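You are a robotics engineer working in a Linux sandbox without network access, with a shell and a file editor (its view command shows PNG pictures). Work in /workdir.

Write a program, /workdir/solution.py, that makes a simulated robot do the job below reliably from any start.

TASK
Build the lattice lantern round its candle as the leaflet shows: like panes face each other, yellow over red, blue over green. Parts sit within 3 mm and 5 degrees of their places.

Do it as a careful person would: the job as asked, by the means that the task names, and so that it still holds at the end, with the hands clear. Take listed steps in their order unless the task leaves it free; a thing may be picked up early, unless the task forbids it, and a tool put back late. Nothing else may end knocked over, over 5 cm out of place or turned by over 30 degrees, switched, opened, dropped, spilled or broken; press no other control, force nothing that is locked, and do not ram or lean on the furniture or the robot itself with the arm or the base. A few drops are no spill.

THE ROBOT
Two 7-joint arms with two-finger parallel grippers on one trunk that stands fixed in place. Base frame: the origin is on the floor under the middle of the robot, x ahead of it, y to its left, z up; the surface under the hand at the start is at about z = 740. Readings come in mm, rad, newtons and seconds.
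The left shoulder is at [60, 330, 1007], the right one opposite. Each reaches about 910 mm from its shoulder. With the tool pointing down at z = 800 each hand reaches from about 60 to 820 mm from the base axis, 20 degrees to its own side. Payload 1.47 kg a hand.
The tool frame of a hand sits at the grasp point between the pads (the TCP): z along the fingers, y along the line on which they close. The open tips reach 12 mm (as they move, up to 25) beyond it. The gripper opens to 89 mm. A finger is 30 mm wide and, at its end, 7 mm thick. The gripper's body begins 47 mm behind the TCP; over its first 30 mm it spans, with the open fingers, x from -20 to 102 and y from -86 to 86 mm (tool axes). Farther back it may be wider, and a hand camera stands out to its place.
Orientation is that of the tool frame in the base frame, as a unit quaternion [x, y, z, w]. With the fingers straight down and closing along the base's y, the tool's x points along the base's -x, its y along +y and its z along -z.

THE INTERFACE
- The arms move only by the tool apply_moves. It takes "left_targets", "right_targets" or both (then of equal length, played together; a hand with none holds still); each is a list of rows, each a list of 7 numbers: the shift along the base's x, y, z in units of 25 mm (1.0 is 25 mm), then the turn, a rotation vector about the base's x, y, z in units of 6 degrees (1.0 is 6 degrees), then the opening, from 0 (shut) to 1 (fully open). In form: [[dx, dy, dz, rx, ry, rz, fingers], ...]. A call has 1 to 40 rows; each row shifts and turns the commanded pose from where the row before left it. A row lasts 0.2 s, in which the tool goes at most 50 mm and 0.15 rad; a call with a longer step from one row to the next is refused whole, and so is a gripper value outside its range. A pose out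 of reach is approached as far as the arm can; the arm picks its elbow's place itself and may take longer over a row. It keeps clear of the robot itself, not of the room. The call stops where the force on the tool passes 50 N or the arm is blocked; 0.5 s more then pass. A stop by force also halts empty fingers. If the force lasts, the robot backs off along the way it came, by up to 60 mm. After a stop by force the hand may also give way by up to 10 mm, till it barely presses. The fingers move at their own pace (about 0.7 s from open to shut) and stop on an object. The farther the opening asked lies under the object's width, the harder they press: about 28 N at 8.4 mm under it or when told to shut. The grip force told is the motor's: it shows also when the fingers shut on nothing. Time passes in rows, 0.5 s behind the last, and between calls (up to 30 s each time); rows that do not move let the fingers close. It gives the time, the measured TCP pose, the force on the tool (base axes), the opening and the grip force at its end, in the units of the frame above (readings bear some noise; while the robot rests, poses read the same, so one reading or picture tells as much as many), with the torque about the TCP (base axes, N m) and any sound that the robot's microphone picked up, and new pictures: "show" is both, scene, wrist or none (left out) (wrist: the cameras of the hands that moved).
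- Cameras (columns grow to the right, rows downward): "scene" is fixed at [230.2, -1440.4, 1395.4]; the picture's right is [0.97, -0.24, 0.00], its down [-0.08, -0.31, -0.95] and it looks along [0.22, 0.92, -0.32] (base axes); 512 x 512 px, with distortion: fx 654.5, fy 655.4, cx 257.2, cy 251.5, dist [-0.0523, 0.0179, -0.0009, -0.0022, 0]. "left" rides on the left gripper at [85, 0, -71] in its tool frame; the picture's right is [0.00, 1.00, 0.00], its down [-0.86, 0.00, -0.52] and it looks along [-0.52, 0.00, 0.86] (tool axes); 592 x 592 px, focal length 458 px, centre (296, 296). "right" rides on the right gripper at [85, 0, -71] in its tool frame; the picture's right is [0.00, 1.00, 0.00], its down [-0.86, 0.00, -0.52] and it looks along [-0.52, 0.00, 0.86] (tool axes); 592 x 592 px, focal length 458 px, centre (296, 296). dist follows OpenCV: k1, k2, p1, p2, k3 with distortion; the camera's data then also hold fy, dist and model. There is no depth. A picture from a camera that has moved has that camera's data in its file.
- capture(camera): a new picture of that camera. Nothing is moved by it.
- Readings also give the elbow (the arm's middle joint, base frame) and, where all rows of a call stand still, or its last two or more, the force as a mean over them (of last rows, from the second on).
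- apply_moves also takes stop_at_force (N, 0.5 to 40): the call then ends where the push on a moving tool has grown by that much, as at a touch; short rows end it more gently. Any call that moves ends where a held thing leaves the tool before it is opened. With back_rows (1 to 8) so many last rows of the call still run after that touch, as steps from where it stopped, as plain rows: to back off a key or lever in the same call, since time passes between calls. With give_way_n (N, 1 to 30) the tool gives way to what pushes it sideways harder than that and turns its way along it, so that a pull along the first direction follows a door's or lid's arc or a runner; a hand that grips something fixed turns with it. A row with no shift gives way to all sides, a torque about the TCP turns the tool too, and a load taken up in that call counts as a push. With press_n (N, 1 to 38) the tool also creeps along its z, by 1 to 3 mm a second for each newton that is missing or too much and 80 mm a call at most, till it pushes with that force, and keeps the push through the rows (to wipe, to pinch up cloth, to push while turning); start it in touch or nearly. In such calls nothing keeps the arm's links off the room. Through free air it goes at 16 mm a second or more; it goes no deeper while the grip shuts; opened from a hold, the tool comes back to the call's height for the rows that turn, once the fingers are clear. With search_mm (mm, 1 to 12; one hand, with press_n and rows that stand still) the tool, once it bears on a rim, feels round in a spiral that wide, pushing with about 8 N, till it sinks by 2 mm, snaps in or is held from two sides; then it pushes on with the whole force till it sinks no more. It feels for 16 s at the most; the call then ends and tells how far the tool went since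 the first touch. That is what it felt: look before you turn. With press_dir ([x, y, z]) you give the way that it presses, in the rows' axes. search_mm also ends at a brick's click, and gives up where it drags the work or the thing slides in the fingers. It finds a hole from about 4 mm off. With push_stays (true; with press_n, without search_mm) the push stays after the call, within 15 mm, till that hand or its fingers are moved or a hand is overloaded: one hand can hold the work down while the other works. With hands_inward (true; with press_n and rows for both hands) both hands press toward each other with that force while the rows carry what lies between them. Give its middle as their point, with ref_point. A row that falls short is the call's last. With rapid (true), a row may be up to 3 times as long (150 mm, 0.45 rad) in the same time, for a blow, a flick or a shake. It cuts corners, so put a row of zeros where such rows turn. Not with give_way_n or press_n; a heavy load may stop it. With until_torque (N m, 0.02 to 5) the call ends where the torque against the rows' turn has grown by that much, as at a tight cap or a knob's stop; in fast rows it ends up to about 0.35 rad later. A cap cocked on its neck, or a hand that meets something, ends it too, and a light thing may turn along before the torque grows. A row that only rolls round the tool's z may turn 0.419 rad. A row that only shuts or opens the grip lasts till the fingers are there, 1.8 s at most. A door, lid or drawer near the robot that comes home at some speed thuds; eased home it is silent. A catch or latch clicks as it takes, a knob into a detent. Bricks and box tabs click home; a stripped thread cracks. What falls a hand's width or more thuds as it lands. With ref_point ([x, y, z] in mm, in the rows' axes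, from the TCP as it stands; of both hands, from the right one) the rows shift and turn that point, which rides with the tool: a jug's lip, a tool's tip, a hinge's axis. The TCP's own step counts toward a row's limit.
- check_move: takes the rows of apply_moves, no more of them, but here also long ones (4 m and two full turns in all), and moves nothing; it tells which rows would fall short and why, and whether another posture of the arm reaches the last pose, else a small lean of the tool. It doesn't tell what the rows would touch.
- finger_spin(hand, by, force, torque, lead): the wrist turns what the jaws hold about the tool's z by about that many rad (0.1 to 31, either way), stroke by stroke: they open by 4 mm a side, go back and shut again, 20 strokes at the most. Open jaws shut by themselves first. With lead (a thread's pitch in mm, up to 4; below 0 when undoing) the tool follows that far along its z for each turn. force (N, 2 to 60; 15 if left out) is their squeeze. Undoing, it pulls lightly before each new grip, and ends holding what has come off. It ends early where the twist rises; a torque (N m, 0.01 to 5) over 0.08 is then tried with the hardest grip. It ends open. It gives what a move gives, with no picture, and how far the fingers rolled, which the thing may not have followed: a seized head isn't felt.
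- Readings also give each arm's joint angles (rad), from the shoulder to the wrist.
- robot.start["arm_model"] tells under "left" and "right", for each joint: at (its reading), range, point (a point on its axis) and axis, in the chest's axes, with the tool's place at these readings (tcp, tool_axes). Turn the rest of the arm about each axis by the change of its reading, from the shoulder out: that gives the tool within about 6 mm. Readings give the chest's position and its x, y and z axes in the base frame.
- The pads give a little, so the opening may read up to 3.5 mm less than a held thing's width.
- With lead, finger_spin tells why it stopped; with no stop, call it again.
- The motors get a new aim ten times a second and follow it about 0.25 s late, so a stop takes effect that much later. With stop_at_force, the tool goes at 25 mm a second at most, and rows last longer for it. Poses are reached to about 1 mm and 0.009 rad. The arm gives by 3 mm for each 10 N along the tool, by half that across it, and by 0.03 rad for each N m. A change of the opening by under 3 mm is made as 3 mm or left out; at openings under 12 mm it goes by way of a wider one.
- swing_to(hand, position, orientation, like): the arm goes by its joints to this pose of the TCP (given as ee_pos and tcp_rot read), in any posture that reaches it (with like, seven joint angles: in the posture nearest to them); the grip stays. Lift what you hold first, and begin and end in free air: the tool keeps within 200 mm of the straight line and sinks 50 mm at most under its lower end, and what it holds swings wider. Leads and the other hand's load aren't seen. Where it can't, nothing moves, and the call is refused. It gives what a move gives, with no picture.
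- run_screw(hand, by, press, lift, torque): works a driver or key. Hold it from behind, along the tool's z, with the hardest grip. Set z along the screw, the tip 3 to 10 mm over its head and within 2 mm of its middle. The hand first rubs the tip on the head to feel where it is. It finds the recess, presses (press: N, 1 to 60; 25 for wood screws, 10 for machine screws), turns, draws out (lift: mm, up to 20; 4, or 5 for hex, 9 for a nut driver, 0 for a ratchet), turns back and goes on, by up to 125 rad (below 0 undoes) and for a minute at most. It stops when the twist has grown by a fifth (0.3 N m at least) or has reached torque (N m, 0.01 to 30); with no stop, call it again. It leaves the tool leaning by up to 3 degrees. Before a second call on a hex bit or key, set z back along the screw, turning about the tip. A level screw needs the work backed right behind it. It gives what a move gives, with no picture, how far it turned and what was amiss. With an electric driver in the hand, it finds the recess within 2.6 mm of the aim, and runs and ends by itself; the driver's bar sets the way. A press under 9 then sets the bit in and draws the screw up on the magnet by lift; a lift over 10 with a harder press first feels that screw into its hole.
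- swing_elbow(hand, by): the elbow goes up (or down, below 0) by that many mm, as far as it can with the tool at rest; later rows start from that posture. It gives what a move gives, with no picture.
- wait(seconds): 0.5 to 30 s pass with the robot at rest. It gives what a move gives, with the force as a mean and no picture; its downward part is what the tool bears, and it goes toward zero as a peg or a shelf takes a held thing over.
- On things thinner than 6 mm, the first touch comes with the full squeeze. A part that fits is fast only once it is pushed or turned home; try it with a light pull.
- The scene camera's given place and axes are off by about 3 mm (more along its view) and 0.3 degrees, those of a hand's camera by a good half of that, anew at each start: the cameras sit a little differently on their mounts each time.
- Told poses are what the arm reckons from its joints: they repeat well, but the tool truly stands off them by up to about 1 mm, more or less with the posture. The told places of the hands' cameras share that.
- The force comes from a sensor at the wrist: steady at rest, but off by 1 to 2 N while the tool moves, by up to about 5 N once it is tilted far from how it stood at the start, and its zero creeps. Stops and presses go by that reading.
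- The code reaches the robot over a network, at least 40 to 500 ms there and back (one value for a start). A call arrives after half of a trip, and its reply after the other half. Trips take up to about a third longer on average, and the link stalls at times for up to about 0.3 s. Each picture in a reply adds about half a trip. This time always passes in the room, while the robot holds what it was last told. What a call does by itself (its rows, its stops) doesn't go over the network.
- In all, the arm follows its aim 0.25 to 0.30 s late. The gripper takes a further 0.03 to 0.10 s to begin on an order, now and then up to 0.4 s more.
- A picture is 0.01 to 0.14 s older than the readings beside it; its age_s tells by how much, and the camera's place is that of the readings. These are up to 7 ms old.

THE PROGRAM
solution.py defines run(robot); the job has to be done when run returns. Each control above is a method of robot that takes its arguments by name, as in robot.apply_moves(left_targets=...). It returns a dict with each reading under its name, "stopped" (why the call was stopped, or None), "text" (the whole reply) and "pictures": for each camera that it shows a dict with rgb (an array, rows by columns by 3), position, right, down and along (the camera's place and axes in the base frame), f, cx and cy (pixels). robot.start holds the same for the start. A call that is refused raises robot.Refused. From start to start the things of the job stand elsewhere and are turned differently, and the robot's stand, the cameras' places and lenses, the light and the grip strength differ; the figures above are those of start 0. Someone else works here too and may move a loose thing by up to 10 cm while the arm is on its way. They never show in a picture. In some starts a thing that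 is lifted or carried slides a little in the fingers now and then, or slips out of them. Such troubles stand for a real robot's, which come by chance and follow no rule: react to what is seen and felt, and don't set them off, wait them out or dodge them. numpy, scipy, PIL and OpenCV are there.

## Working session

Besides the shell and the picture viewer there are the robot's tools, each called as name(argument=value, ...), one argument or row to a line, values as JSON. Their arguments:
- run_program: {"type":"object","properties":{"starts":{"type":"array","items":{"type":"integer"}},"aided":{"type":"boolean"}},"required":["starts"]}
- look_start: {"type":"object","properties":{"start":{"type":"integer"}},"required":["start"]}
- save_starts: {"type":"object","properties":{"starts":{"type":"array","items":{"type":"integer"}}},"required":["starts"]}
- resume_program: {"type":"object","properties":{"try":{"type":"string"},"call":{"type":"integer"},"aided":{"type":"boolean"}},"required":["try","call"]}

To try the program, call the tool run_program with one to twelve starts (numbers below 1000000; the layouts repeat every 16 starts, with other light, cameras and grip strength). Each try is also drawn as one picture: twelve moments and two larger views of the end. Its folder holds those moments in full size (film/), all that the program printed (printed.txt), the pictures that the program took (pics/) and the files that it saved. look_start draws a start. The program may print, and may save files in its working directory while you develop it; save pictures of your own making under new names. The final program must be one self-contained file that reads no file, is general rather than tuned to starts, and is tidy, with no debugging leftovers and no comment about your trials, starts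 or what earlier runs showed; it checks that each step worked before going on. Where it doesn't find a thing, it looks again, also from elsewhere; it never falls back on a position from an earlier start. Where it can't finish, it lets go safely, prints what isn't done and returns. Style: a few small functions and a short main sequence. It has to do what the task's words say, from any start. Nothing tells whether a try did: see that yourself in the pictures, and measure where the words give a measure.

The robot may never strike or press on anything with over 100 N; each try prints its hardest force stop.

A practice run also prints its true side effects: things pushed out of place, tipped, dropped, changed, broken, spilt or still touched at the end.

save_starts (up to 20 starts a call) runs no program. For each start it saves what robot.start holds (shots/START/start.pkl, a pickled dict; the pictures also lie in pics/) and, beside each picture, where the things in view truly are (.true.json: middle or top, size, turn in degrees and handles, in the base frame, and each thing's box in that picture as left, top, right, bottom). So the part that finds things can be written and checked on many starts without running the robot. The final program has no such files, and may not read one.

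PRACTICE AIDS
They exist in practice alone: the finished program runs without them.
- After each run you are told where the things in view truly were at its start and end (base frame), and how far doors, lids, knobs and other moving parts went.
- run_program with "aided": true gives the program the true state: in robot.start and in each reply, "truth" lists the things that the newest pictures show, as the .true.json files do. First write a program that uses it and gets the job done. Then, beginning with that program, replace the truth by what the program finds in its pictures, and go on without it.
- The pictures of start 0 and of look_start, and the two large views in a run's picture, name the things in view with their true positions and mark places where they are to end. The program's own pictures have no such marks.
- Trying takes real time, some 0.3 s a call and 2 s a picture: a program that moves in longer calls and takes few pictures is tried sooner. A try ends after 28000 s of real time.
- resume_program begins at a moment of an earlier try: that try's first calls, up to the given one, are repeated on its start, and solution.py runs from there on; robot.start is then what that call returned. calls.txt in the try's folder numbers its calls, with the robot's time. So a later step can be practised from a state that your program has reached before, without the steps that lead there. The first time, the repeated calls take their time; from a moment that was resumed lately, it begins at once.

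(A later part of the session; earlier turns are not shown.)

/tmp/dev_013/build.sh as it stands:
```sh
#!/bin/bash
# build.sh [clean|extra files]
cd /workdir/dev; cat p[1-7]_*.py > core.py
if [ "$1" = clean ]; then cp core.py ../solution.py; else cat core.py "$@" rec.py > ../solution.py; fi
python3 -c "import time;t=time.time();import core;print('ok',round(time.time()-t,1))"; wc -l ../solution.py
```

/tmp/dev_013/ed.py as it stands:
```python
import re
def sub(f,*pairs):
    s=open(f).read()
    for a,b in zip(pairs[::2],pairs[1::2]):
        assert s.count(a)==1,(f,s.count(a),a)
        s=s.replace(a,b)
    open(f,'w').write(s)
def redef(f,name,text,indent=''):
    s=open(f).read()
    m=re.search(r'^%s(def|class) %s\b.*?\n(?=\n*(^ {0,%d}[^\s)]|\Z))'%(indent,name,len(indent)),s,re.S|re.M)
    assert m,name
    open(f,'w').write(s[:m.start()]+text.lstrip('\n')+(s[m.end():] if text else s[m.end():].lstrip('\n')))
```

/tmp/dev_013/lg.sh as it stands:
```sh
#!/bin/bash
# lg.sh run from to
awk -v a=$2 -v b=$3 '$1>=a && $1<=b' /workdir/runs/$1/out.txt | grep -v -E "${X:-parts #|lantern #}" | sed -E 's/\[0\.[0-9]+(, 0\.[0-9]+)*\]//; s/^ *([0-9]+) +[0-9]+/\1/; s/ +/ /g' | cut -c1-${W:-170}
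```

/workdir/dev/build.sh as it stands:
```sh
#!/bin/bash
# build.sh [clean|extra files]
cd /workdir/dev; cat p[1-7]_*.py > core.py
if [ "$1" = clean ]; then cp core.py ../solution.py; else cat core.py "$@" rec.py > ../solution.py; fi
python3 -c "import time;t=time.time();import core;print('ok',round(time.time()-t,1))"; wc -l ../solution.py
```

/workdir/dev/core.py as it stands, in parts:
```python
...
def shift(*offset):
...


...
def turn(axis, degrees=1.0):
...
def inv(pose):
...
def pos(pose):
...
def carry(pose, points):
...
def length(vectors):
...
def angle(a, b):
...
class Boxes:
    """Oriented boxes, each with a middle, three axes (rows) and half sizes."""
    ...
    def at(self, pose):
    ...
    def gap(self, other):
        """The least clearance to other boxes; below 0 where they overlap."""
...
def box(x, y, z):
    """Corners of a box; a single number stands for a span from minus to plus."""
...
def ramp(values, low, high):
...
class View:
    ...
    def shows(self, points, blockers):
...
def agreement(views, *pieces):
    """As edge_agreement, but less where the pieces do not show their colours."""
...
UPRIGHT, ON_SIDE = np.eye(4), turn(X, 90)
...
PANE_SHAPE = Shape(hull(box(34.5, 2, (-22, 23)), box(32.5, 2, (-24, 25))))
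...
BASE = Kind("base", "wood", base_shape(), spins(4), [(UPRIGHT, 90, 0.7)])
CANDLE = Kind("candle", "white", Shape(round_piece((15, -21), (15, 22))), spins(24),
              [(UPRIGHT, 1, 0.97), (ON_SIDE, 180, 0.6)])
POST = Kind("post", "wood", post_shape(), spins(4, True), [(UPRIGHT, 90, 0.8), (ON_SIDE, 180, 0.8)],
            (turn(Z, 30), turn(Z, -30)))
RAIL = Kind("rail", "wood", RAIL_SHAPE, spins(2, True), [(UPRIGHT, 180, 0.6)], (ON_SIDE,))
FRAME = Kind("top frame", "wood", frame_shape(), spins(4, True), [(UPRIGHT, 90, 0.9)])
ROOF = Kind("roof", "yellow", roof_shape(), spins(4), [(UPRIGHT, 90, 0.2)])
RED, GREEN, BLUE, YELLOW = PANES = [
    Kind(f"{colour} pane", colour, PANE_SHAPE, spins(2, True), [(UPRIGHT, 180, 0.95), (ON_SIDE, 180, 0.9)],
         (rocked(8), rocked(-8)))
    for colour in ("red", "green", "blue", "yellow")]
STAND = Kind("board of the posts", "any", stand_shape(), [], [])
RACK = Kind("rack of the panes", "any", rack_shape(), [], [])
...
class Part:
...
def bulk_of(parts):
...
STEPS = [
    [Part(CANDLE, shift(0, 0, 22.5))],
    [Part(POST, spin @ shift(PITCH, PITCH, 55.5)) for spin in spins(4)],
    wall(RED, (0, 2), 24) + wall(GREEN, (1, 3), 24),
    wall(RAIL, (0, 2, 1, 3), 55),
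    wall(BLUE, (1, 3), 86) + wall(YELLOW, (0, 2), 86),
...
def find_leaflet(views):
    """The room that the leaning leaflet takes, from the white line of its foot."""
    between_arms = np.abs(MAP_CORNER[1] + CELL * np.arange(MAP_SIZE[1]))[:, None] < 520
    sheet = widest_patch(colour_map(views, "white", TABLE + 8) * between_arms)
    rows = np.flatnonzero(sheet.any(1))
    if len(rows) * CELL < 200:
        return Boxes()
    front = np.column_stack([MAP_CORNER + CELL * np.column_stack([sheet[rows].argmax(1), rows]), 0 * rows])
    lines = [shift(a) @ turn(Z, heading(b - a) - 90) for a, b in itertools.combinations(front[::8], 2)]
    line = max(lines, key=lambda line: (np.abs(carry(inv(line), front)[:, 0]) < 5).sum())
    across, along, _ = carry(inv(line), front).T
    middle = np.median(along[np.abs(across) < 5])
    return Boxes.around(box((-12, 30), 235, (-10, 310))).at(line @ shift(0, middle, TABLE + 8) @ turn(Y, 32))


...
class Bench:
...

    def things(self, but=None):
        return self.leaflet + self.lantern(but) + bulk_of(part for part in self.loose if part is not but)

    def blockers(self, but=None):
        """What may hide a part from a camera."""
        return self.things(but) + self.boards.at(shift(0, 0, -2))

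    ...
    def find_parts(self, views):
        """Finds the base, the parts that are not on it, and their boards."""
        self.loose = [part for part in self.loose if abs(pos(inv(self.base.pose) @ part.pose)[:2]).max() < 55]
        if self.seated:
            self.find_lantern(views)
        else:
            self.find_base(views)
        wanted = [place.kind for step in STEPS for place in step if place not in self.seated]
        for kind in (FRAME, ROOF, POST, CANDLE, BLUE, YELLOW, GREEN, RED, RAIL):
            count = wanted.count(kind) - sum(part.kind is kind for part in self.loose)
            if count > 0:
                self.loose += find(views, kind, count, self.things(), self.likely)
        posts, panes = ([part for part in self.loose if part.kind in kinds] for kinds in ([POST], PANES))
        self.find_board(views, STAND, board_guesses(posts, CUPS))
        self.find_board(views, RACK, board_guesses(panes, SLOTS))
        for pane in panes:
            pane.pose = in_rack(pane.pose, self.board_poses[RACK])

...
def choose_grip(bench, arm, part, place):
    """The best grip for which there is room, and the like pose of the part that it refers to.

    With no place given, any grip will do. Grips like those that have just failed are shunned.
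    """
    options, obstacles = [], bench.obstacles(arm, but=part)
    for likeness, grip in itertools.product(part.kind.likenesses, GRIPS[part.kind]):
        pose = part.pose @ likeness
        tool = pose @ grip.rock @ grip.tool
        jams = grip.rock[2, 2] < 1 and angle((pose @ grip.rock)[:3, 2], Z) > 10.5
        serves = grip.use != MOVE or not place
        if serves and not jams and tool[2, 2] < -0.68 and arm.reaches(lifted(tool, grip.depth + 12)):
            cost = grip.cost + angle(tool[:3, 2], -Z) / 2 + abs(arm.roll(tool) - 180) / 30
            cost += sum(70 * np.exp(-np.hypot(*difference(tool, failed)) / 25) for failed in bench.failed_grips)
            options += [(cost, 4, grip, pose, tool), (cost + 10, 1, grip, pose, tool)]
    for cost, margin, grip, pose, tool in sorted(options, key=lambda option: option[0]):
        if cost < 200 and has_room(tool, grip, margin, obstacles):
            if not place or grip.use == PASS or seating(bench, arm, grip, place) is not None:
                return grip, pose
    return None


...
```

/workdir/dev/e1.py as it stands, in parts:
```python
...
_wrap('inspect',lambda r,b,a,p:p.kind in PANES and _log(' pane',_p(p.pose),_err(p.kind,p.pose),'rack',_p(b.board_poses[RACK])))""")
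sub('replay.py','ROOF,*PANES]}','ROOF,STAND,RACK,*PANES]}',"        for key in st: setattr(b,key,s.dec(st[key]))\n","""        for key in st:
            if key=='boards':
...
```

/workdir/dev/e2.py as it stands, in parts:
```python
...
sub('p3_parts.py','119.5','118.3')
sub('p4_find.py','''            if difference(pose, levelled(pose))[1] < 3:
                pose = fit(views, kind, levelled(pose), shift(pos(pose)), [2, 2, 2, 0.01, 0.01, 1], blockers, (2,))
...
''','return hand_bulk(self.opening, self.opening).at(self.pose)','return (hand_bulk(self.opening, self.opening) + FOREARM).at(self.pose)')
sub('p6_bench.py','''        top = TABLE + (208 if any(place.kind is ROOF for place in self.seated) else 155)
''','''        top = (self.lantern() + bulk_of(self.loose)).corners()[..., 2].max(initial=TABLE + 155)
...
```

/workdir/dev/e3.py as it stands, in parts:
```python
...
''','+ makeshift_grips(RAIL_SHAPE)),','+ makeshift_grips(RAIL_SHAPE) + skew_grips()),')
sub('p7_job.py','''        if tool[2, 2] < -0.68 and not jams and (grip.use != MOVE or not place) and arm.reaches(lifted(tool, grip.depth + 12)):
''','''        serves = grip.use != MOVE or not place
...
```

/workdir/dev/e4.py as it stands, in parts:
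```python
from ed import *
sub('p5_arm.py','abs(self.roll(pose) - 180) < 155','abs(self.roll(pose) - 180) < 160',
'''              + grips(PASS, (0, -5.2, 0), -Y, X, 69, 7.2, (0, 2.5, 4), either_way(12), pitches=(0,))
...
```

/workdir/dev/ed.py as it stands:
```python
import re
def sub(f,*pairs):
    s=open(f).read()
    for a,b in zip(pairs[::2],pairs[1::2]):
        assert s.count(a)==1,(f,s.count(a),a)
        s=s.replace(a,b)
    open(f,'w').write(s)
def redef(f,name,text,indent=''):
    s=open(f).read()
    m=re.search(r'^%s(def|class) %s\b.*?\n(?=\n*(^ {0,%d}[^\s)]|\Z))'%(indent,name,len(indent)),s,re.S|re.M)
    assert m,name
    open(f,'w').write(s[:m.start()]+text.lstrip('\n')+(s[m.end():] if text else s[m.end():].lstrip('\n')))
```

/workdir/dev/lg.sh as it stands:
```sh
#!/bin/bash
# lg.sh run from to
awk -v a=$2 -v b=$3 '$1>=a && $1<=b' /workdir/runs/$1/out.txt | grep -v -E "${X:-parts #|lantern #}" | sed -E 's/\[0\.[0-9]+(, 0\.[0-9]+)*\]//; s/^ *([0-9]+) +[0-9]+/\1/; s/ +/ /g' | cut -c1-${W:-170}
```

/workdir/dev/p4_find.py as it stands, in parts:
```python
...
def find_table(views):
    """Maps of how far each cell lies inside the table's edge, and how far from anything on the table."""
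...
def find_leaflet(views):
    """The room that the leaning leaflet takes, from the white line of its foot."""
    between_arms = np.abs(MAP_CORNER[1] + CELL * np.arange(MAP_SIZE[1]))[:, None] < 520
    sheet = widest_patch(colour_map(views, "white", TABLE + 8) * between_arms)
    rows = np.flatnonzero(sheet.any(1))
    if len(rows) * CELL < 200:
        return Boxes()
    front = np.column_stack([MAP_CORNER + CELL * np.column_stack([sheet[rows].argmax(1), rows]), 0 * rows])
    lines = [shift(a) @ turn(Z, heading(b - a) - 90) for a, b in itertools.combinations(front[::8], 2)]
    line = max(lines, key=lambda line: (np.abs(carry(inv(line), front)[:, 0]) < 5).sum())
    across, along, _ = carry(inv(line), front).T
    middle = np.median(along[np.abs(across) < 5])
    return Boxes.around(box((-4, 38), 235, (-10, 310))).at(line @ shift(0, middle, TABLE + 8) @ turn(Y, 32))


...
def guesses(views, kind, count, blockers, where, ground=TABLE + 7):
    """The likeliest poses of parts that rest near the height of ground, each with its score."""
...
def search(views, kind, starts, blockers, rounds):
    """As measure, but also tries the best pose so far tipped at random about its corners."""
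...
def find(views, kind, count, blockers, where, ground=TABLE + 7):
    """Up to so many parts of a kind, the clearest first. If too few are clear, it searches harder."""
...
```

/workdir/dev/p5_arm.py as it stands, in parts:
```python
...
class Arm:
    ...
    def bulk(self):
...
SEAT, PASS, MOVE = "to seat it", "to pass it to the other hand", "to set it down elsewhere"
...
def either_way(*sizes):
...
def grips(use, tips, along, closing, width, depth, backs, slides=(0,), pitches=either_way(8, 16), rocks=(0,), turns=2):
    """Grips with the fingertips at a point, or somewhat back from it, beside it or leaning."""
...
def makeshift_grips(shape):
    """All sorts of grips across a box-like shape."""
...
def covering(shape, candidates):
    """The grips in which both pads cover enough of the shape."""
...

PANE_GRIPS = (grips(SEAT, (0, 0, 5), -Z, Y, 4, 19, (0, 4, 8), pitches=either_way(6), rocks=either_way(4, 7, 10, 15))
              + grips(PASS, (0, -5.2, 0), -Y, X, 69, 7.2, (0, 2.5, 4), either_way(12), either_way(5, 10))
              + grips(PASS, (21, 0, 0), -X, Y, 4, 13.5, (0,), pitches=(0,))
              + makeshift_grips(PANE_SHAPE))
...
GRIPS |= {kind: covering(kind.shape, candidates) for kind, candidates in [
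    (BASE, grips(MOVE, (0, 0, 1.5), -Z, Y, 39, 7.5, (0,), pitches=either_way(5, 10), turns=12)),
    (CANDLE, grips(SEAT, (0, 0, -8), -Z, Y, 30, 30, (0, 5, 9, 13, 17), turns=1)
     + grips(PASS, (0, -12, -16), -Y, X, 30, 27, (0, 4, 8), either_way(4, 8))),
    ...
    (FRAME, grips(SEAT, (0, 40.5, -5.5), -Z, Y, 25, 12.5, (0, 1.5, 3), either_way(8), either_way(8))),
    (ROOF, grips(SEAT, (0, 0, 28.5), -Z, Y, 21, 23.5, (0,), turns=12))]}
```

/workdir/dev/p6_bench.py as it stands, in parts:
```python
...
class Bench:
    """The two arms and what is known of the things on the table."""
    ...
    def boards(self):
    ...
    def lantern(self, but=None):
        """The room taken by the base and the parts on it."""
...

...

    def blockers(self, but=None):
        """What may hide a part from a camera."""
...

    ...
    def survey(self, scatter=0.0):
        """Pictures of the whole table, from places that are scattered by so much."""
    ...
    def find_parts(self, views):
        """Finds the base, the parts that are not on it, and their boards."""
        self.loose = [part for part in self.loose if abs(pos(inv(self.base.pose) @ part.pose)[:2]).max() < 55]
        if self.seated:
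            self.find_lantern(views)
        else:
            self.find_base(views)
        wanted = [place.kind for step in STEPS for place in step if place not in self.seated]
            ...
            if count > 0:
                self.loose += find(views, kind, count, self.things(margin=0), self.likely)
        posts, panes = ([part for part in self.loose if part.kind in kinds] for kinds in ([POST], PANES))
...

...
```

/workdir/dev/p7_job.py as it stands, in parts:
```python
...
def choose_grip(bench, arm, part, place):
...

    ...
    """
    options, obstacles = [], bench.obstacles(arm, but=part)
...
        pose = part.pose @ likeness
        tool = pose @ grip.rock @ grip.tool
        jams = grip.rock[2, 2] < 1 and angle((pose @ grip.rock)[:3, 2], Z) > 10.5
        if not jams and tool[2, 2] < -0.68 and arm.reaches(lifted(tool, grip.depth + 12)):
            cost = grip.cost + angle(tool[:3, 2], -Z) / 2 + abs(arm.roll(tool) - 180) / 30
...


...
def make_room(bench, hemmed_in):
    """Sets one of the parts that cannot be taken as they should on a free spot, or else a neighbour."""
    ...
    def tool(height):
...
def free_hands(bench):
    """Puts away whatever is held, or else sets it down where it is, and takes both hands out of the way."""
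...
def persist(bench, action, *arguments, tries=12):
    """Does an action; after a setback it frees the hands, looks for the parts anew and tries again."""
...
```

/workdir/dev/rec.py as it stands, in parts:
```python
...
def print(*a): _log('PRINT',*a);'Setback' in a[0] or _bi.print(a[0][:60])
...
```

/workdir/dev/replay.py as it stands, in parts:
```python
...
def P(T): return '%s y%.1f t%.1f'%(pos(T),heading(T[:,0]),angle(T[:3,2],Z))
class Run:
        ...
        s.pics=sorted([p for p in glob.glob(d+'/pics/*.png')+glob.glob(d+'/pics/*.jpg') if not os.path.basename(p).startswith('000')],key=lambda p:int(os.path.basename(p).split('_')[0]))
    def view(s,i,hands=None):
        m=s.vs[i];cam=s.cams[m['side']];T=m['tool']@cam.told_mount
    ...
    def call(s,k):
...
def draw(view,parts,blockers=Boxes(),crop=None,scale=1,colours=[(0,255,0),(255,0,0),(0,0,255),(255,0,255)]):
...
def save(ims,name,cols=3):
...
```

```bash
cd /workdir/dev && cat > e5.py <<'E'
from ed import *
sub('p4_find.py','box((-12, 30), 235, (-10, 310))','box((-4, 38), 235, (-10, 310))')
sub('p6_bench.py','''    def things(self, but=None):
        return self.leaflet + self.lantern(but) + bulk_of(part for part in self.loose if part is not but)
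''','''    def things(self, but=None, margin=9):
        """The room taken by the lantern, the loose parts and the leaflet, with a margin before that."""
        loose = bulk_of(part for part in self.loose if part is not but)
        return self.leaflet.at(shift(-margin * X)) + self.lantern(but) + loose
''','return self.things(but) + self.boards.at(shift(0, 0, -2))','return self.things(but, margin=0) + self.boards.at(shift(0, 0, -2))',
'find(views, kind, count, self.things(), self.likely)','find(views, kind, count, self.things(margin=0), self.likely)')
sub('p5_arm.py','''PANE_GRIPS = (grips(SEAT, (0, 0, 5), -Z, Y, 4, 19, (0, 4, 8), pitches=either_way(6), rocks=either_way(4, 7, 10, 15))
              + grips(PASS, (0, -5.2, 0), -Y, X, 69, 7.2, (0, 2.5, 4), either_way(12), either_way(5, 10))
              + grips(PASS, (21, 0, 0), -X, Y, 4, 13.5, (0,), pitches=(0,))
              + makeshift_grips(PANE_SHAPE))
GRIPS = {kind:''','''PANE_GRIPS = (grips(SEAT, (0, 0, 5), -Z, Y, 4, 19, (0, 4, 8), pitches=either_way(6), rocks=either_way(4, 7, 10, 15))
              + grips(PASS, (0, -5.2, 0), -Y, X, 69, 7.2, (0, 2.5, 4), either_way(12), either_way(5, 10))
              + grips(PASS, (21, 0, 0), -X, Y, 4, 13.5, (0,), pitches=(0,))
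              + makeshift_grips(PANE_SHAPE))
GRIPS = dict.fromkeys(PANES, covering(PANE_SHAPE, PANE_GRIPS))
GRIPS |= {kind:''','''turns=12)),
    *[(kind, PANE_GRIPS) for kind in PANES]]}''','''turns=12))]}''')
sub('p7_job.py','''    for likeness, grip in itertools.product(part.kind.likenesses, GRIPS[part.kind]):
''','''    serving = [grip for grip in GRIPS[part.kind] if grip.use != MOVE or not place]
    for likeness, grip in itertools.product(part.kind.likenesses, serving):
''','''        serves = grip.use != MOVE or not place
        if serves and not jams''','''        if not jams''')
E
python3 e5.py; cat > resume.py <<'E'
# resume.py RUN CALL [stop_after_n_more_seated] -> res.py (use: build.sh res.py)
from replay import *
import base64,zlib
r=Run(sys.argv[1]);n=int(sys.argv[2]);st=[c for c in r.calls if c[1]<=n][-1][3]
more=int(sys.argv[3]) if len(sys.argv)>3 else 1
cams={k:(c.told_mount,c.mount,c.table_tint,c.offset) for k,c in r.cams.items()}
open('res.py','w').write('''
import pickle,base64,zlib
_st,_cams=pickle.loads(zlib.decompress(base64.b64decode(%r)))
_K={k.name:k for k in [BASE,CANDLE,POST,RAIL,FRAME,ROOF,STAND,RACK,*PANES]}
def _restore(robot):
    robot.start=robot.apply_moves(left_targets=[[0]*6+[1]]*3,right_targets=[[0]*6+[1]]*3,show='wrist')
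    for s in('left','right'): robot.start['pictures'].setdefault(s,None);robot.start['pictures'][s]=robot.start['pictures'][s] or robot.capture(camera=s)['pictures'][s]
    b=Bench(robot)
    for a in b.arms:
        t,m,a.table_tint,a.offset=_cams[a.side];a.mount=a.told_mount@inv(t)@m;a.pose=shift(a.offset)@a.pose
    b.base=Part(BASE,_st['base'][2]);b.leaflet=Boxes(*[np.float64(x) for x in _st['leaflet'][1:]])
    b.board_poses={_K[k]:v for k,v in _st['board_poses'].items()}
    pl=[p for s in STEPS for p in s]
    b.seated=[min((q for q in pl if q.kind.name==p[1]),key=lambda q:length(pos(q.pose)-pos(p[2]))) for p in _st['seated']]
    views=b.survey();(b.table,b.bare),b.leaflet=find_table(views),find_leaflet(views);b.likely=ramp(b.table,-50,40);b.find_parts(views)
    return b
def run(robot):
    b=_restore(robot);n=len(b.seated)
    for step in STEPS:
        if len(b.seated)<n+%d and any(p not in b.seated for p in step): persist(b,do_step,step)
'''%(base64.b64encode(zlib.compress(pickle.dumps((st,cams)))),more))
E
python3 resume.py 017_start43 810 && bash build.sh res.py; tail -2 ../runs/017_start43/calls.txt
```

```text
ok 1.3
1738 ../solution.py
810 1249.0 s capture
811 1256.4 s swing_to
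```

resume_program(
  try="017_start43",
  call=810,
  aided=true,
)

```text
start 43: the program ran to its end; ended at 1428 s after 110 calls; force stops 0; side effects: none; picture: runs/018_start43/film.png
truly, at the start (base frame, mm): lantern base middle [611.0, 30.0, 758.0], turned -29.0 degrees; grooved post middle [722.0, 418.0, 818.0], turned -87.0 degrees; grooved post middle [725.0, 362.0, 818.0], turned -87.0 degrees; grooved post middle [728.0, 306.0, 818.0], turned -87.0 degrees; grooved post middle [731.0, 250.0, 818.0], turned -87.0 degrees; red pane middle [654.0, -298.0, 774.0], turned -97.0 degrees; yellow pane middle [668.0, -189.0, 774.0], turned -97.0 degrees; cross rail middle [500.0, 185.0, 746.0], turned -1.0 degrees; green pane middle [747.0, -199.0, 774.0], turned -97.0 degrees; blue pane middle [694.0, -303.0, 774.0], turned -97.0 degrees; cross rail middle [594.0, 219.0, 757.0], turned -91.0 degrees; red pane middle [707.0, -194.0, 774.0], turned -97.0 degrees; yellow pane middle [734.0, -308.0, 774.0], turned -97.0 degrees; cross rail middle [460.0, 314.0, 747.0], turned -80.0 degrees; green pane middle [615.0, -293.0, 774.0], turned -97.0 degrees; blue pane middle [628.0, -184.0, 774.0], turned -97.0 degrees
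truly, at the end (base frame, mm): lantern base middle [588.0, 21.0, 758.0], turned -29.0 degrees; grooved post middle [534.0, 6.0, 823.0], turned -119.0 degrees; grooved post middle [573.0, 76.0, 823.0], turned -119.0 degrees; grooved post middle [604.0, -33.0, 823.0], turned -119.0 degrees; grooved post middle [643.0, 36.0, 823.0], turned -119.0 degrees; red pane middle [554.0, 41.0, 792.0], turned -119.0 degrees; yellow pane middle [599.0, -429.0, 764.0], turned -97.0 degrees; cross rail middle [500.0, 185.0, 746.0], turned -1.0 degrees; green pane middle [570.0, -14.0, 792.0], turned 151.0 degrees; blue pane middle [694.0, -303.0, 774.0], turned -97.0 degrees; cross rail middle [594.0, 219.0, 757.0], turned -91.0 degrees; red pane middle [624.0, 2.0, 792.0], turned -119.0 degrees; yellow pane middle [734.0, -308.0, 774.0], turned -97.0 degrees; cross rail middle [460.0, 314.0, 747.0], turned -80.0 degrees; green pane middle [608.0, 56.0, 792.0], turned -29.0 degrees; blue pane middle [459.0, -58.0, 764.0], turned -97.0 degrees
```

```bash
cd /workdir/dev && X="lantern #|parts #|swing|place #| ok" bash lg.sh 018_start43 25 110; python3 resume.py 017_start34 623 && bash build.sh res.py
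```

```text
39 ===== green pane [40. -0. 24.]
48 measure #1 green pane [586.6 -84.4 742.5] y162.3 t90.0 d1.1 s0.66 ERR [ 2.6 -1.4 0.5] 0 tilt90
48 pane [586.6 -84.4 742.5] y162.3 t90.0 ERR [ 2.6 -1.4 0.5] 0 tilt90 rack [ 683.7 -247.3 740. ] y-6.9 t0.0
53 last look #2 [586.8 -83.3 742.5] y-17.9 t90.0 s0.65 ERR [ 2.8 -0.3 0.5] 0 tilt90
56 grasped right op 68.8 cost 46 depth 3.2 use pass lean 10 roll 309
58 weight 0.0 green pane
58 offer [540. -90. 930.] -2.5
73 measure #3 green pane [539.5 -67.7 931.5] y-179.6 t9.8 d2.5 s0.68 ERR [ 1.5 -0.7 -0.5] 0 tilt170
73 pane [539.5 -67.7 931.5] y-179.6 t9.8 ERR [ 1.5 -0.7 -0.5] 0 tilt170 rack [ 683.7 -247.3 740. ] y-6.9 t0.0
78 last look #4 [539.3 -67.8 931.5] y-179.2 t9.8 s0.73 ERR [ 1.3 -0.8 -0.5] 1 tilt170
81 grasped left op 4.0 cost 0 depth 19.0 use seat lean 10 roll 224
89 held #5 [-0.1 0.1 -0.9] [ 0.1 -0.2 -0. ] s0.68 ERR [ 2.1 -1.1 -0.2] -0 tilt180
93 held #7 [-0. 0. 0.1] [ 0. 0. -0.] s0.78 ERR [ 1.9 -0.6 -0.1] -0 tilt180
95 ! apply l [608.3 55.6 822.4] F [ 0.7 -0.2 1.2] op 4.0 []
95 feel True above goal -0.0
97 ===== check
110 cpu 19.600105321
ok 1.3
1738 ../solution.py
```

resume_program(
  try="017_start34",
  call=623,
  aided=true,
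)

```text
start 34: the program ran to its end; ended at 1267 s after 92 calls; force stops 0; side effects: none; picture: runs/019_start34/film.png
truly, at the start (base frame, mm): lantern base middle [631.0, -22.0, 758.0], turned -5.0 degrees; grooved post middle [729.0, 363.0, 818.0], turned -90.0 degrees; grooved post middle [728.0, 307.0, 818.0], turned -90.0 degrees; grooved post middle [728.0, 251.0, 818.0], turned -90.0 degrees; grooved post middle [728.0, 195.0, 818.0], turned -90.0 degrees; red pane middle [648.0, -325.0, 774.0], turned -88.0 degrees; yellow pane middle [644.0, -215.0, 774.0], turned -88.0 degrees; cross rail middle [648.0, 200.0, 757.0], turned 84.0 degrees; green pane middle [724.0, -212.0, 774.0], turned -88.0 degrees; blue pane middle [688.0, -323.0, 774.0], turned -88.0 degrees; cross rail middle [460.0, 384.0, 754.0], turned 22.0 degrees; red pane middle [684.0, -213.0, 774.0], turned -88.0 degrees; yellow pane middle [728.0, -322.0, 774.0], turned -88.0 degrees; cross rail middle [554.0, 149.0, 754.0], turned -30.0 degrees; green pane middle [608.0, -326.0, 774.0], turned -88.0 degrees; blue pane middle [604.0, -216.0, 774.0], turned -88.0 degrees
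truly, at the end (base frame, mm): lantern base middle [600.0, 0.0, 758.0], turned -5.0 degrees; grooved post middle [557.0, -37.0, 823.0], turned -95.0 degrees; grooved post middle [564.0, 43.0, 823.0], turned -95.0 degrees; grooved post middle [636.0, -43.0, 823.0], turned -94.0 degrees; grooved post middle [643.0, 36.0, 823.0], turned -95.0 degrees; red pane middle [648.0, -325.0, 774.0], turned -88.0 degrees; yellow pane middle [644.0, -215.0, 774.0], turned -88.0 degrees; cross rail middle [500.0, 79.0, 747.0], turned 84.0 degrees; green pane middle [724.0, -212.0, 774.0], turned -88.0 degrees; blue pane middle [688.0, -323.0, 774.0], turned -88.0 degrees; cross rail middle [460.0, 384.0, 754.0], turned 22.0 degrees; red pane middle [684.0, -213.0, 774.0], turned -88.0 degrees; cross rail middle [554.0, 149.0, 753.0], turned -30.0 degrees; green pane middle [608.0, -326.0, 774.0], turned -88.0 degrees; blue pane middle [604.0, -216.0, 774.0], turned -88.0 degrees; cross rail middle [486.0, 243.0, 757.0], turned 60.0 degrees
```

```bash
cd /workdir/dev && X="lantern #|parts #|swing|place #| ok" bash lg.sh 019_start34 25 110; python3 resume.py 017_start37 768; cat > steep.py <<'E'

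_r0=_restore
def _restore(robot):
    b=_r0(robot);G=GRIPS[GREEN]
    for pitch,w in ((25,69),(16,48),(40,69),(25,48),(16,69)):
        GRIPS[GREEN]=[g for g in G if g.use==MOVE and g.width==w and abs(angle(g.tool[:3,2],-Y)-pitch)<1]
        print('Setback test',pitch,w,len(GRIPS[GREEN]))
        try: make_room(b,[p for p in b.loose if p.kind is GREEN])
        except Exception as e:
            print('Setback',e);free_hands(b);_S['fails']=0;b.find_parts(b.survey())
    GRIPS[GREEN]=G
    return b
E
bash build.sh res.py steep.py
```

```text
38 ===== post [ 40. -40. 55.5]
48 measure #1 post [751.6 194.9 818.8] y90.0 t22.1 d0.2 s0.73 ERR [ 0.6 -0.1 0.8] 0 tilt22
57 measure #2 post [751.4 194.8 818.2] y90.1 t22.1 d0.6 s0.74 ERR [ 0.4 -0.2 0.2] 0 tilt22
62 last look #3 [751.3 194.8 818.2] y180.0 t22.0 s0.79 ERR [ 0.3 -0.2 0.2] -0 tilt22
65 grasped left op 20.0 cost 32 depth 42.0 use seat lean 10 roll 192
67 weight 1.0 post
70 held #4 [-0.5 0.2 -0.3] [-0.3 -0.1 -0.2] s0.57 ERR [ 0.2 -0.6 0.3] -0 tilt1
74 held #6 [-0. 0. -0.] [-0.1 0. -0.1] s0.53 ERR [-0.3 -0.4 0.2] -0 tilt0
76 ! apply l [629.9 37.4 879.1] F [ 0.3 -0.9 -1.7] op 20.0 []
76 feel True above goal 0.5
78 ===== check
92 cpu 53.231271551
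ok 1.3
1750 ../solution.py
```

resume_program(
  try="017_start37",
  call=768,
  aided=true,
)

```text
start 37: the program ran to its end; ended at 2142 s after 380 calls; force stops 0; side effects: none; picture: runs/020_start37/film.png
truly, at the start (base frame, mm): lantern base middle [513.0, -13.0, 758.0], turned 156.0 degrees; grooved post middle [622.0, 349.0, 818.0], turned -90.0 degrees; grooved post middle [622.0, 293.0, 818.0], turned -90.0 degrees; grooved post middle [622.0, 237.0, 818.0], turned -90.0 degrees; grooved post middle [622.0, 181.0, 818.0], turned -90.0 degrees; red pane middle [573.0, -330.0, 774.0], turned -92.0 degrees; yellow pane middle [577.0, -220.0, 774.0], turned -92.0 degrees; cross rail middle [385.0, 121.0, 746.0], turned -10.0 degrees; green pane middle [657.0, -223.0, 774.0], turned -92.0 degrees; blue pane middle [613.0, -332.0, 774.0], turned -92.0 degrees; cross rail middle [522.0, 151.0, 757.0], turned 169.0 degrees; red pane middle [617.0, -222.0, 774.0], turned -92.0 degrees; yellow pane middle [653.0, -333.0, 774.0], turned -92.0 degrees; cross rail middle [351.0, 260.0, 747.0], turned 103.0 degrees; green pane middle [533.0, -329.0, 774.0], turned -92.0 degrees; blue pane middle [537.0, -219.0, 774.0], turned -92.0 degrees
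truly, at the end (base frame, mm): lantern base middle [513.0, -13.0, 758.0], turned 156.0 degrees; grooved post middle [493.0, 40.0, 823.0], turned -114.0 degrees; grooved post middle [461.0, -33.0, 823.0], turned -112.0 degrees; grooved post middle [534.0, -66.0, 823.0], turned -25.0 degrees; grooved post middle [566.0, 8.0, 823.0], turned -24.0 degrees; red pane middle [477.0, 4.0, 792.0], turned -113.0 degrees; yellow pane middle [752.0, -411.0, 764.0], turned -92.0 degrees; cross rail middle [385.0, 121.0, 746.0], turned -10.0 degrees; green pane middle [529.0, 24.0, 792.0], turned -24.0 degrees; blue pane middle [613.0, -332.0, 774.0], turned -92.0 degrees; cross rail middle [522.0, 151.0, 757.0], turned 169.0 degrees; red pane middle [550.0, -28.0, 792.0], turned -114.0 degrees; yellow pane middle [653.0, -333.0, 774.0], turned -92.0 degrees; cross rail middle [351.0, 260.0, 747.0], turned 103.0 degrees; green pane middle [498.0, -49.0, 792.0], turned 156.0 degrees; blue pane middle [537.0, -219.0, 774.0], turned -92.0 degrees
```

```bash
cd /workdir/dev && X="lantern #|swing|place #| ok| pane \[.*rack" W=150 bash lg.sh 020_start37 25 900
```

```text
39 parts #0 10 base [511.8 -12.1 768.2] y66.3 t0.0 top(445,-347,757|0) roo(500,377,759|0) blu(611,-331,774|0) blu(535,-218,774|0) yel(651,-332,774|0) 
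39 PRINT Setback test 25 69 84
39 NO GRIP green pane [657. -74.2 768.3] y-0.6 t0.0
39 PRINT Setback there is no room to take the green pane
77 parts #1 10 base [511.8 -12.2 768.2] y66.3 t0.0 top(445,-347,757|0) roo(500,377,759|0) blu(611,-331,774|0) blu(535,-218,774|0) yel(651,-332,774|0) 
77 PRINT Setback test 16 48 96
77 NO GRIP green pane [657.3 -74.1 768.7] y-0.8 t0.0
77 PRINT Setback there is no room to take the green pane
115 parts #2 10 base [511.8 -12.3 768.2] y66.3 t0.0 top(445,-347,757|0) roo(500,377,759|0) blu(612,-331,774|0) blu(535,-218,774|0) yel(651,-332,774|0)
115 PRINT Setback test 40 69 58
115 NO GRIP green pane [658.6 -85. 770.5] y-0.8 t27.1
115 PRINT Setback there is no room to take the green pane
153 parts #3 10 base [511.7 -12.1 768.2] y66.3 t0.0 top(445,-347,757|0) roo(500,377,759|0) blu(612,-331,774|0) blu(535,-218,774|0) yel(652,-332,774|0)
153 PRINT Setback test 25 48 92
153 NO GRIP green pane [657.3 -74.2 768.3] y-0.6 t0.0
153 PRINT Setback there is no room to take the green pane
191 parts #4 10 base [511.7 -11.8 768.2] y66.3 t0.0 top(444,-347,757|0) roo(500,377,759|0) blu(611,-331,774|0) blu(535,-218,774|0) yel(651,-332,774|0)
191 PRINT Setback test 16 69 90
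191 NO GRIP green pane [ 670.4 -118.5 740.1] y87.3 t97.5
200 measure #5 yellow pane [ 755.7 -240.6 764. ] y87.9 t11.3 d5.3 s0.53 ERR [ 3.7 0.4 -0. ] -0 tilt0
209 measure #6 yellow pane [ 750.8 -240.2 764.8] y88.1 t0.0 d1.4 s0.58 ERR [-1.2 0.8 0.8] 0 tilt0
214 last look #7 [ 751.3 -239.9 764.8] y88.0 t0.0 s0.66 ERR [-0.7 1.1 0.8] -0 tilt0
217 grasped right op 68.9 cost 0 depth 16.0 use set lean 0 roll 189
219 weight 0.2 yellow pane
222 ! apply r [ 751.3 -411. 791.6] F [-0.4 0.3 -0.1] op 68.9 []
222 feel True above goal 8.7
225 put down [ 750. -410. 764.] y88.0 t0.0
225 ===== green pane [40. -0. 24.]
225 NO GRIP green pane [ 670.4 -118.5 740.1] y87.3 t97.5
235 measure #8 green pane [672.7 -85.2 742.7] y88.2 t90.0 d33.4 s0.73 ERR [-1.3 0.8 0.7] 0 tilt90
240 last look #9 [673.9 -85.2 742.6] y-91.9 t90.0 s0.73 ERR [-0.1 0.8 0.6] 0 tilt90
243 grasped right op 68.9 cost 48 depth 3.2 use pass lean 0 roll 24
245 weight 0.5 green pane
245 offer [ 450. -120. 930.] -2.5
260 measure #10 green pane [ 449.7 -101.7 919.4] y-179.6 t0.0 d1.6 s0.73 ERR [-1.3 0.3 0.4] 0 tilt0
261 ! apply l [ 451.3 -103.1 1093.8] F [0.5 0.1 0. ] op 69.5 ['heard: thud', 'stopped in row 1 (right hand): the held thing left the tool; the command
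261 PRINT Setback: the left arm stopped short (stopped in row 1 (right hand): the held thing left the tool; the commanded pose is now the measured one
266 ! apply r [663.2 -85.8 763.7] F [-0.5 0.6 0.2] op 0.0 []
266 feel True above goal 11.3
269 put down [673.9 -85.2 742.6] y-91.9 t90.0
309 parts #11 10 base [511.9 -12.1 768.2] y66.3 t0.0 top(445,-347,757|0) roo(500,377,759|0) blu(611,-331,774|0) blu(535,-218,774|0) yel(651,-332,774|0
309 ===== green pane [40. -0. 24.]
318 measure #12 green pane [ 342.7 -217.3 742.3] y44.4 t90.0 d0.9 s0.65 ERR [-1.3 0.7 0.3] -1 tilt90
323 last look #13 [ 342.4 -216. 742.3] y44.5 t90.0 s0.63 ERR [-1.6 2. 0.3] -1 tilt90
326 grasped right op 68.9 cost 36 depth 3.2 use pass lean 0 roll 248
328 weight 0.2 green pane
328 offer [ 450. -120. 930.] -2.5
343 measure #14 green pane [ 449.6 -102.1 932. ] y-180.0 t0.0 d2.1 s0.72 ERR [-1.4 0.9 0. ] 0 tilt180
348 last look #15 [ 450. -102.1 932. ] y-179.9 t0.0 s0.63 ERR [-1. 0.9 0. ] 0 tilt180
351 grasped left op 4.0 cost 0 depth 19.0 use seat lean 0 roll 228
359 held #16 [ 0. -0.1 -0. ] [ 0.1 0.2 -0.2] s0.70 ERR [-1.1 0.2 -0. ] -0 tilt180
363 held #18 [-0.1 0. -0.3] [ 0. -0.3 -0. ] s0.72 ERR [-1.3 0.4 0.1] 1 tilt180
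365 ! apply l [529.5 23.7 822.8] F [-0.2 -0.4 1.2] op 4.0 []
365 feel True above goal 0.2
367 ===== check
380 cpu 243.32095563299998
```

```bash
cd /workdir/dev && awk '$1>=243&&$1<=261' ../runs/020_start37/out.txt | cut -c1-100; head -3 ../runs/020_start37/calls.txt; awk '$1>=1011&&$1<=1030' ../runs/020_start37/calls.txt | tr '\n' ';'; echo; awk '$1>=1058&&$1<=1080' ../runs/014_start22/out.txt | cut -c1-130;  awk '$1>=1061&&$1<=1080' ../runs/014_start22/calls.txt | tr '\n' ';'; cat > t26.py <<'E'
from replay import *
r=Run('020_start37');b,(v,)=r.call(1);b.loose=[p for p in b.loose if p.kind is not GREEN and p.kind is not RAIL];bl=b.things(margin=0)
T=shift(672.7,-85.2,742.7)@turn(Z,88.2)@ON_SIDE
print('gap',Part(GREEN,T).bulk.gap(bl),Part(GREEN,T).bulk.gap(b.leaflet))
for g,l in guesses(v,GREEN,3,bl,b.likely):
    near=[w for w in v if w.shows(carry(g,GREEN.shape.filling),w.hands).mean()>.4]
    p,s=search(near,GREEN,[g],bl,0);print(P(g),'%.2f'%l,len(near),P(p),'%.2f'%s,'%.1f'%Part(GREEN,p).bulk.gap(bl))
near=[w for w in v if w.shows(carry(T,GREEN.shape.filling),w.hands).mean()>.4]
print([round(agreement([w],(GREEN,T,bl)),2) for w in near])
ims=[draw(w,[Part(GREEN,T)],bl,crop=(pos(T),75),scale=2) for w in near]
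b,(v,*_,res)=r.call(10);ims+=[draw(w,[Part(GREEN,res)],crop=(pos(res),150),scale=1) for w in v]
save(ims,'o.png',4)
E
python3 t26.py
```

```text
 243  1878  grasped right op 68.9 cost 48 depth 3.2 use pass lean 0 roll 24
 245  1882  weight 0.5 green pane
 245  1882  offer [ 450. -120.  930.] -2.5
 260  1906  measure #10 green pane [ 449.7 -101.7  919.4] y-179.6 t0.0 d1.6 s0.73 ERR [-1.3  0.3  0.
 260  1906  pane [ 449.7 -101.7  919.4] y-179.6 t0.0 ERR [-1.3  0.3  0.4] 0 tilt0 rack [ 593.6 -275.
 261  1909   ! apply l [ 451.3 -103.1 1093.8] F [0.5 0.1 0. ] op 69.5 ['heard: thud', 'stopped in ro
 261  1909 PRINT Setback: the left arm stopped short (stopped in row 1 (right hand): the held thing 
1 4.9 s swing_to
2 7.0 s swing_to
3 7.9 s apply_moves
1011 1877.7 s apply_moves;1012 1879.2 s apply_moves;1013 1881.7 s apply_moves;1014 1883.1 s apply_moves;1015 1885.9 s swing_to;1016 1888.7 s swing_to;1017 1889.6 s apply_moves;1018 1892.7 s apply_moves;1019 1893.7 s apply_moves;1020 1895.8 s swing_to;1021 1896.8 s apply_moves;1022 1897.0 s capture;1023 1900.4 s swing_to;1024 1901.3 s apply_moves;1025 1901.5 s capture;1026 1904.9 s swing_to;1027 1905.9 s apply_moves;1028 1906.1 s capture;1029 1908.9 s apply_moves;1030 1913.5 s swing_to;
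1058  1869  last look #136 [ 638.8 -336.   764.8] y81.5 t90.0 s0.71 ERR [-1.2  2.   0.8] 1 tilt90
1061  1874  grasped right op 68.9 cost 36 depth 3.2 use pass lean 0 roll 188
1063  1878  weight 0.6 yellow pane
1063  1878  offer [ 450. -150.  930.] -2.5
1078  1905  measure #137 yellow pane [ 450.3 -130.5  931. ] y-180.0 t0.0 d2.0 s0.66 ERR [0.3 1.5 0. ] 0 tilt180
1078  1905  pane [ 450.3 -130.5  931. ] y-180.0 t0.0 ERR [0.3 1.5 0. ] 0 tilt180 rack [ 575.4 -390.3  740. ] y-3.6 t0.0
1079  1907   ! apply l [ 450.8 -133.8 1092.8] F [0.9 0.  0.2] op 80.3 ['heard: thud', 'stopped in row 1 (right hand): the held thi
1079  1907 PRINT Setback: the left arm stopped short (stopped in row 1 (right hand): the held thing left the tool; the commanded p
1061 1873.5 s apply_moves;1062 1875.2 s apply_moves;1063 1877.6 s apply_moves;1064 1879.0 s apply_moves;1065 1883.0 s swing_to;1066 1885.7 s swing_to;1067 1886.7 s apply_moves;1068 1889.1 s apply_moves;1069 1890.1 s apply_moves;1070 1893.3 s swing_to;1071 1895.1 s apply_moves;1072 1895.5 s capture;1073 1899.0 s swing_to;1074 1899.9 s apply_moves;1075 1900.2 s capture;1076 1903.7 s swing_to;1077 1904.7 s apply_moves;1078 1904.9 s capture;1079 1907.0 s apply_moves;1080 1911.7 s swing_to;gap -6.3437718244044845 -6.3437718244044845
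[ 686. -674.  771.] y138.0 t0.0 0.27 2 [ 681.5 -673.5  769.9] y143.7 t0.0 0.54 283.4
[702. 578. 771.] y168.0 t0.0 0.22 1 [705.2 578.2 767.3] y166.6 t0.0 0.66 185.6
[ 668. -652.  771.] y126.0 t0.0 0.22 2 [ 670.2 -653.4  772.9] y126.5 t3.9 0.32 256.0
[878. 554. 749.] y96.0 t90.0 0.19 1 [881.4 555.6 746.3] y97.4 t90.0 0.73 167.0
[ 258. -700.  749.] y90.0 t90.0 0.18 1 [ 260.9 -703.   749. ] y92.8 t90.0 0.40 302.1
[ 844. -700.  749.] y0.0 t90.0 0.16 1 [ 838.8 -704.3  747.8] y-9.4 t96.2 0.45 301.9
[np.float64(0.0), np.float64(0.0), np.float64(0.0), np.float64(0.0), np.float64(0.0), np.float64(0.0)]
```

View /workdir/dev/o.png

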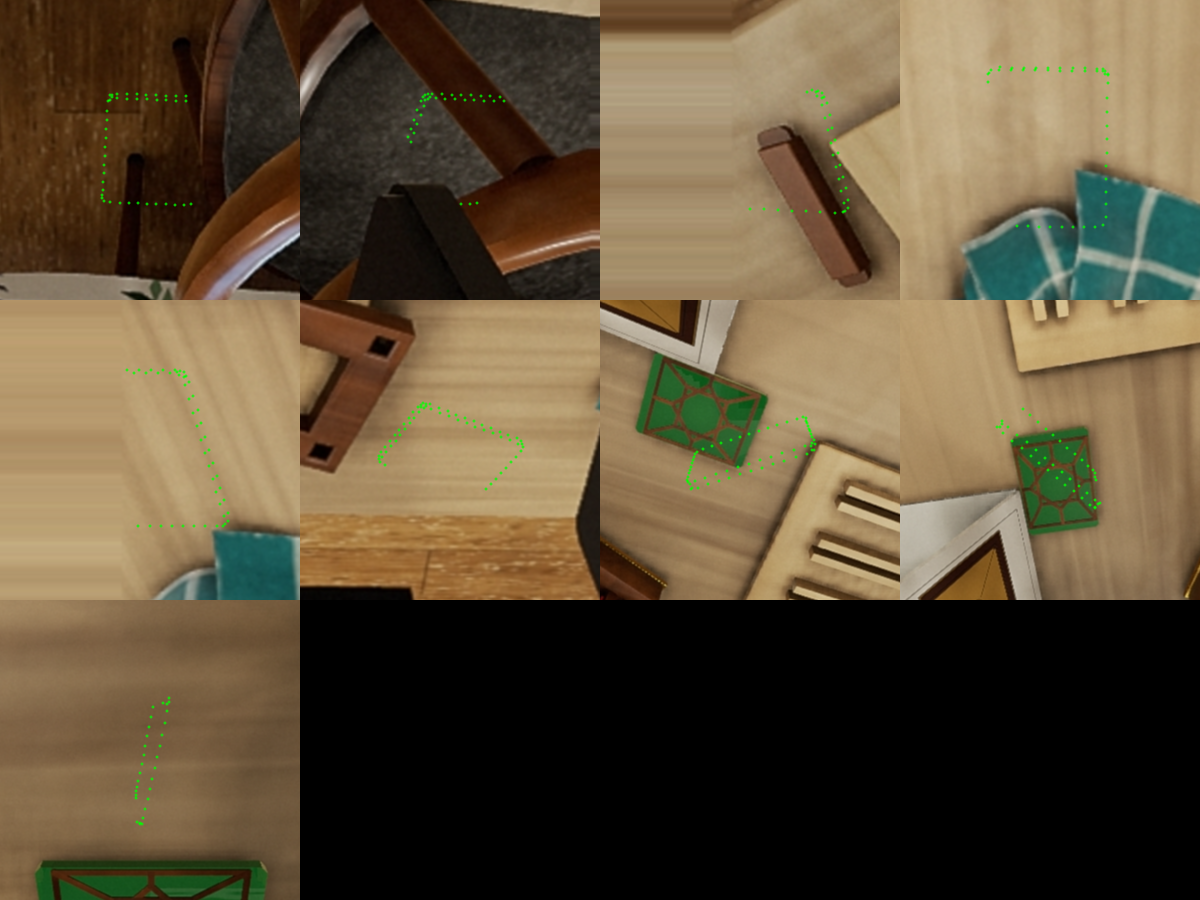

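```bash
cd /workdir/dev && python3 - <<'E'
from ed import *
sub('replay.py',"    def view(s,i,hands=None):","        s.pics=s.pics[-len(s.vs):]\n    def view(s,i,hands=None):")
E
python3 t26.py; cat > ../solution.py <<'E'
def run(robot):
    def p(n,d): print(n,d['clock'],d['right_opening'],d['right_grasp_force'],d['left_opening'],d['stopped'])
    for k in range(3): p('hold',robot.apply_moves(left_targets=[[0]*6+[1]]*10))
    p('fingers',robot.apply_moves(left_targets=[[0]*6+[17/88.8]]))
    for k in range(3): p('hold',robot.apply_moves(left_targets=[[0]*6+[17/88.8]]*10))
E
```

```text
gap -6.3437718244044845 -6.3437718244044845
[654. -74. 771.] y0.0 t0.0 0.24 5 [657.3 -74.1 768.7] y-0.8 t0.0 0.34 0.9
[684. -74. 771.] y0.0 t0.0 0.22 4 [683.3 -74.7 768.6] y-1.5 t0.0 0.43 -21.2
[668. -48. 771.] y60.0 t0.0 0.09 5 [670.6 -50.3 766.9] y54.1 t0.0 0.28 0.7
[668. -88. 749.] y90.0 t90.0 0.41 6 [672.3 -85.4 742.5] y88.1 t90.0 0.73 -6.0
[666. -60. 749.] y90.0 t90.0 0.20 5 [673.1 -60.9 742.8] y88.2 t90.0 0.39 -6.2
[ 666. -116.  749.] y78.0 t90.0 0.18 5 [ 670.2 -112.5  743. ] y80.3 t90.0 0.33 -8.1
[np.float64(0.75), np.float64(0.66), np.float64(0.65), np.float64(0.66), np.float64(0.69), np.float64(0.66)]
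```

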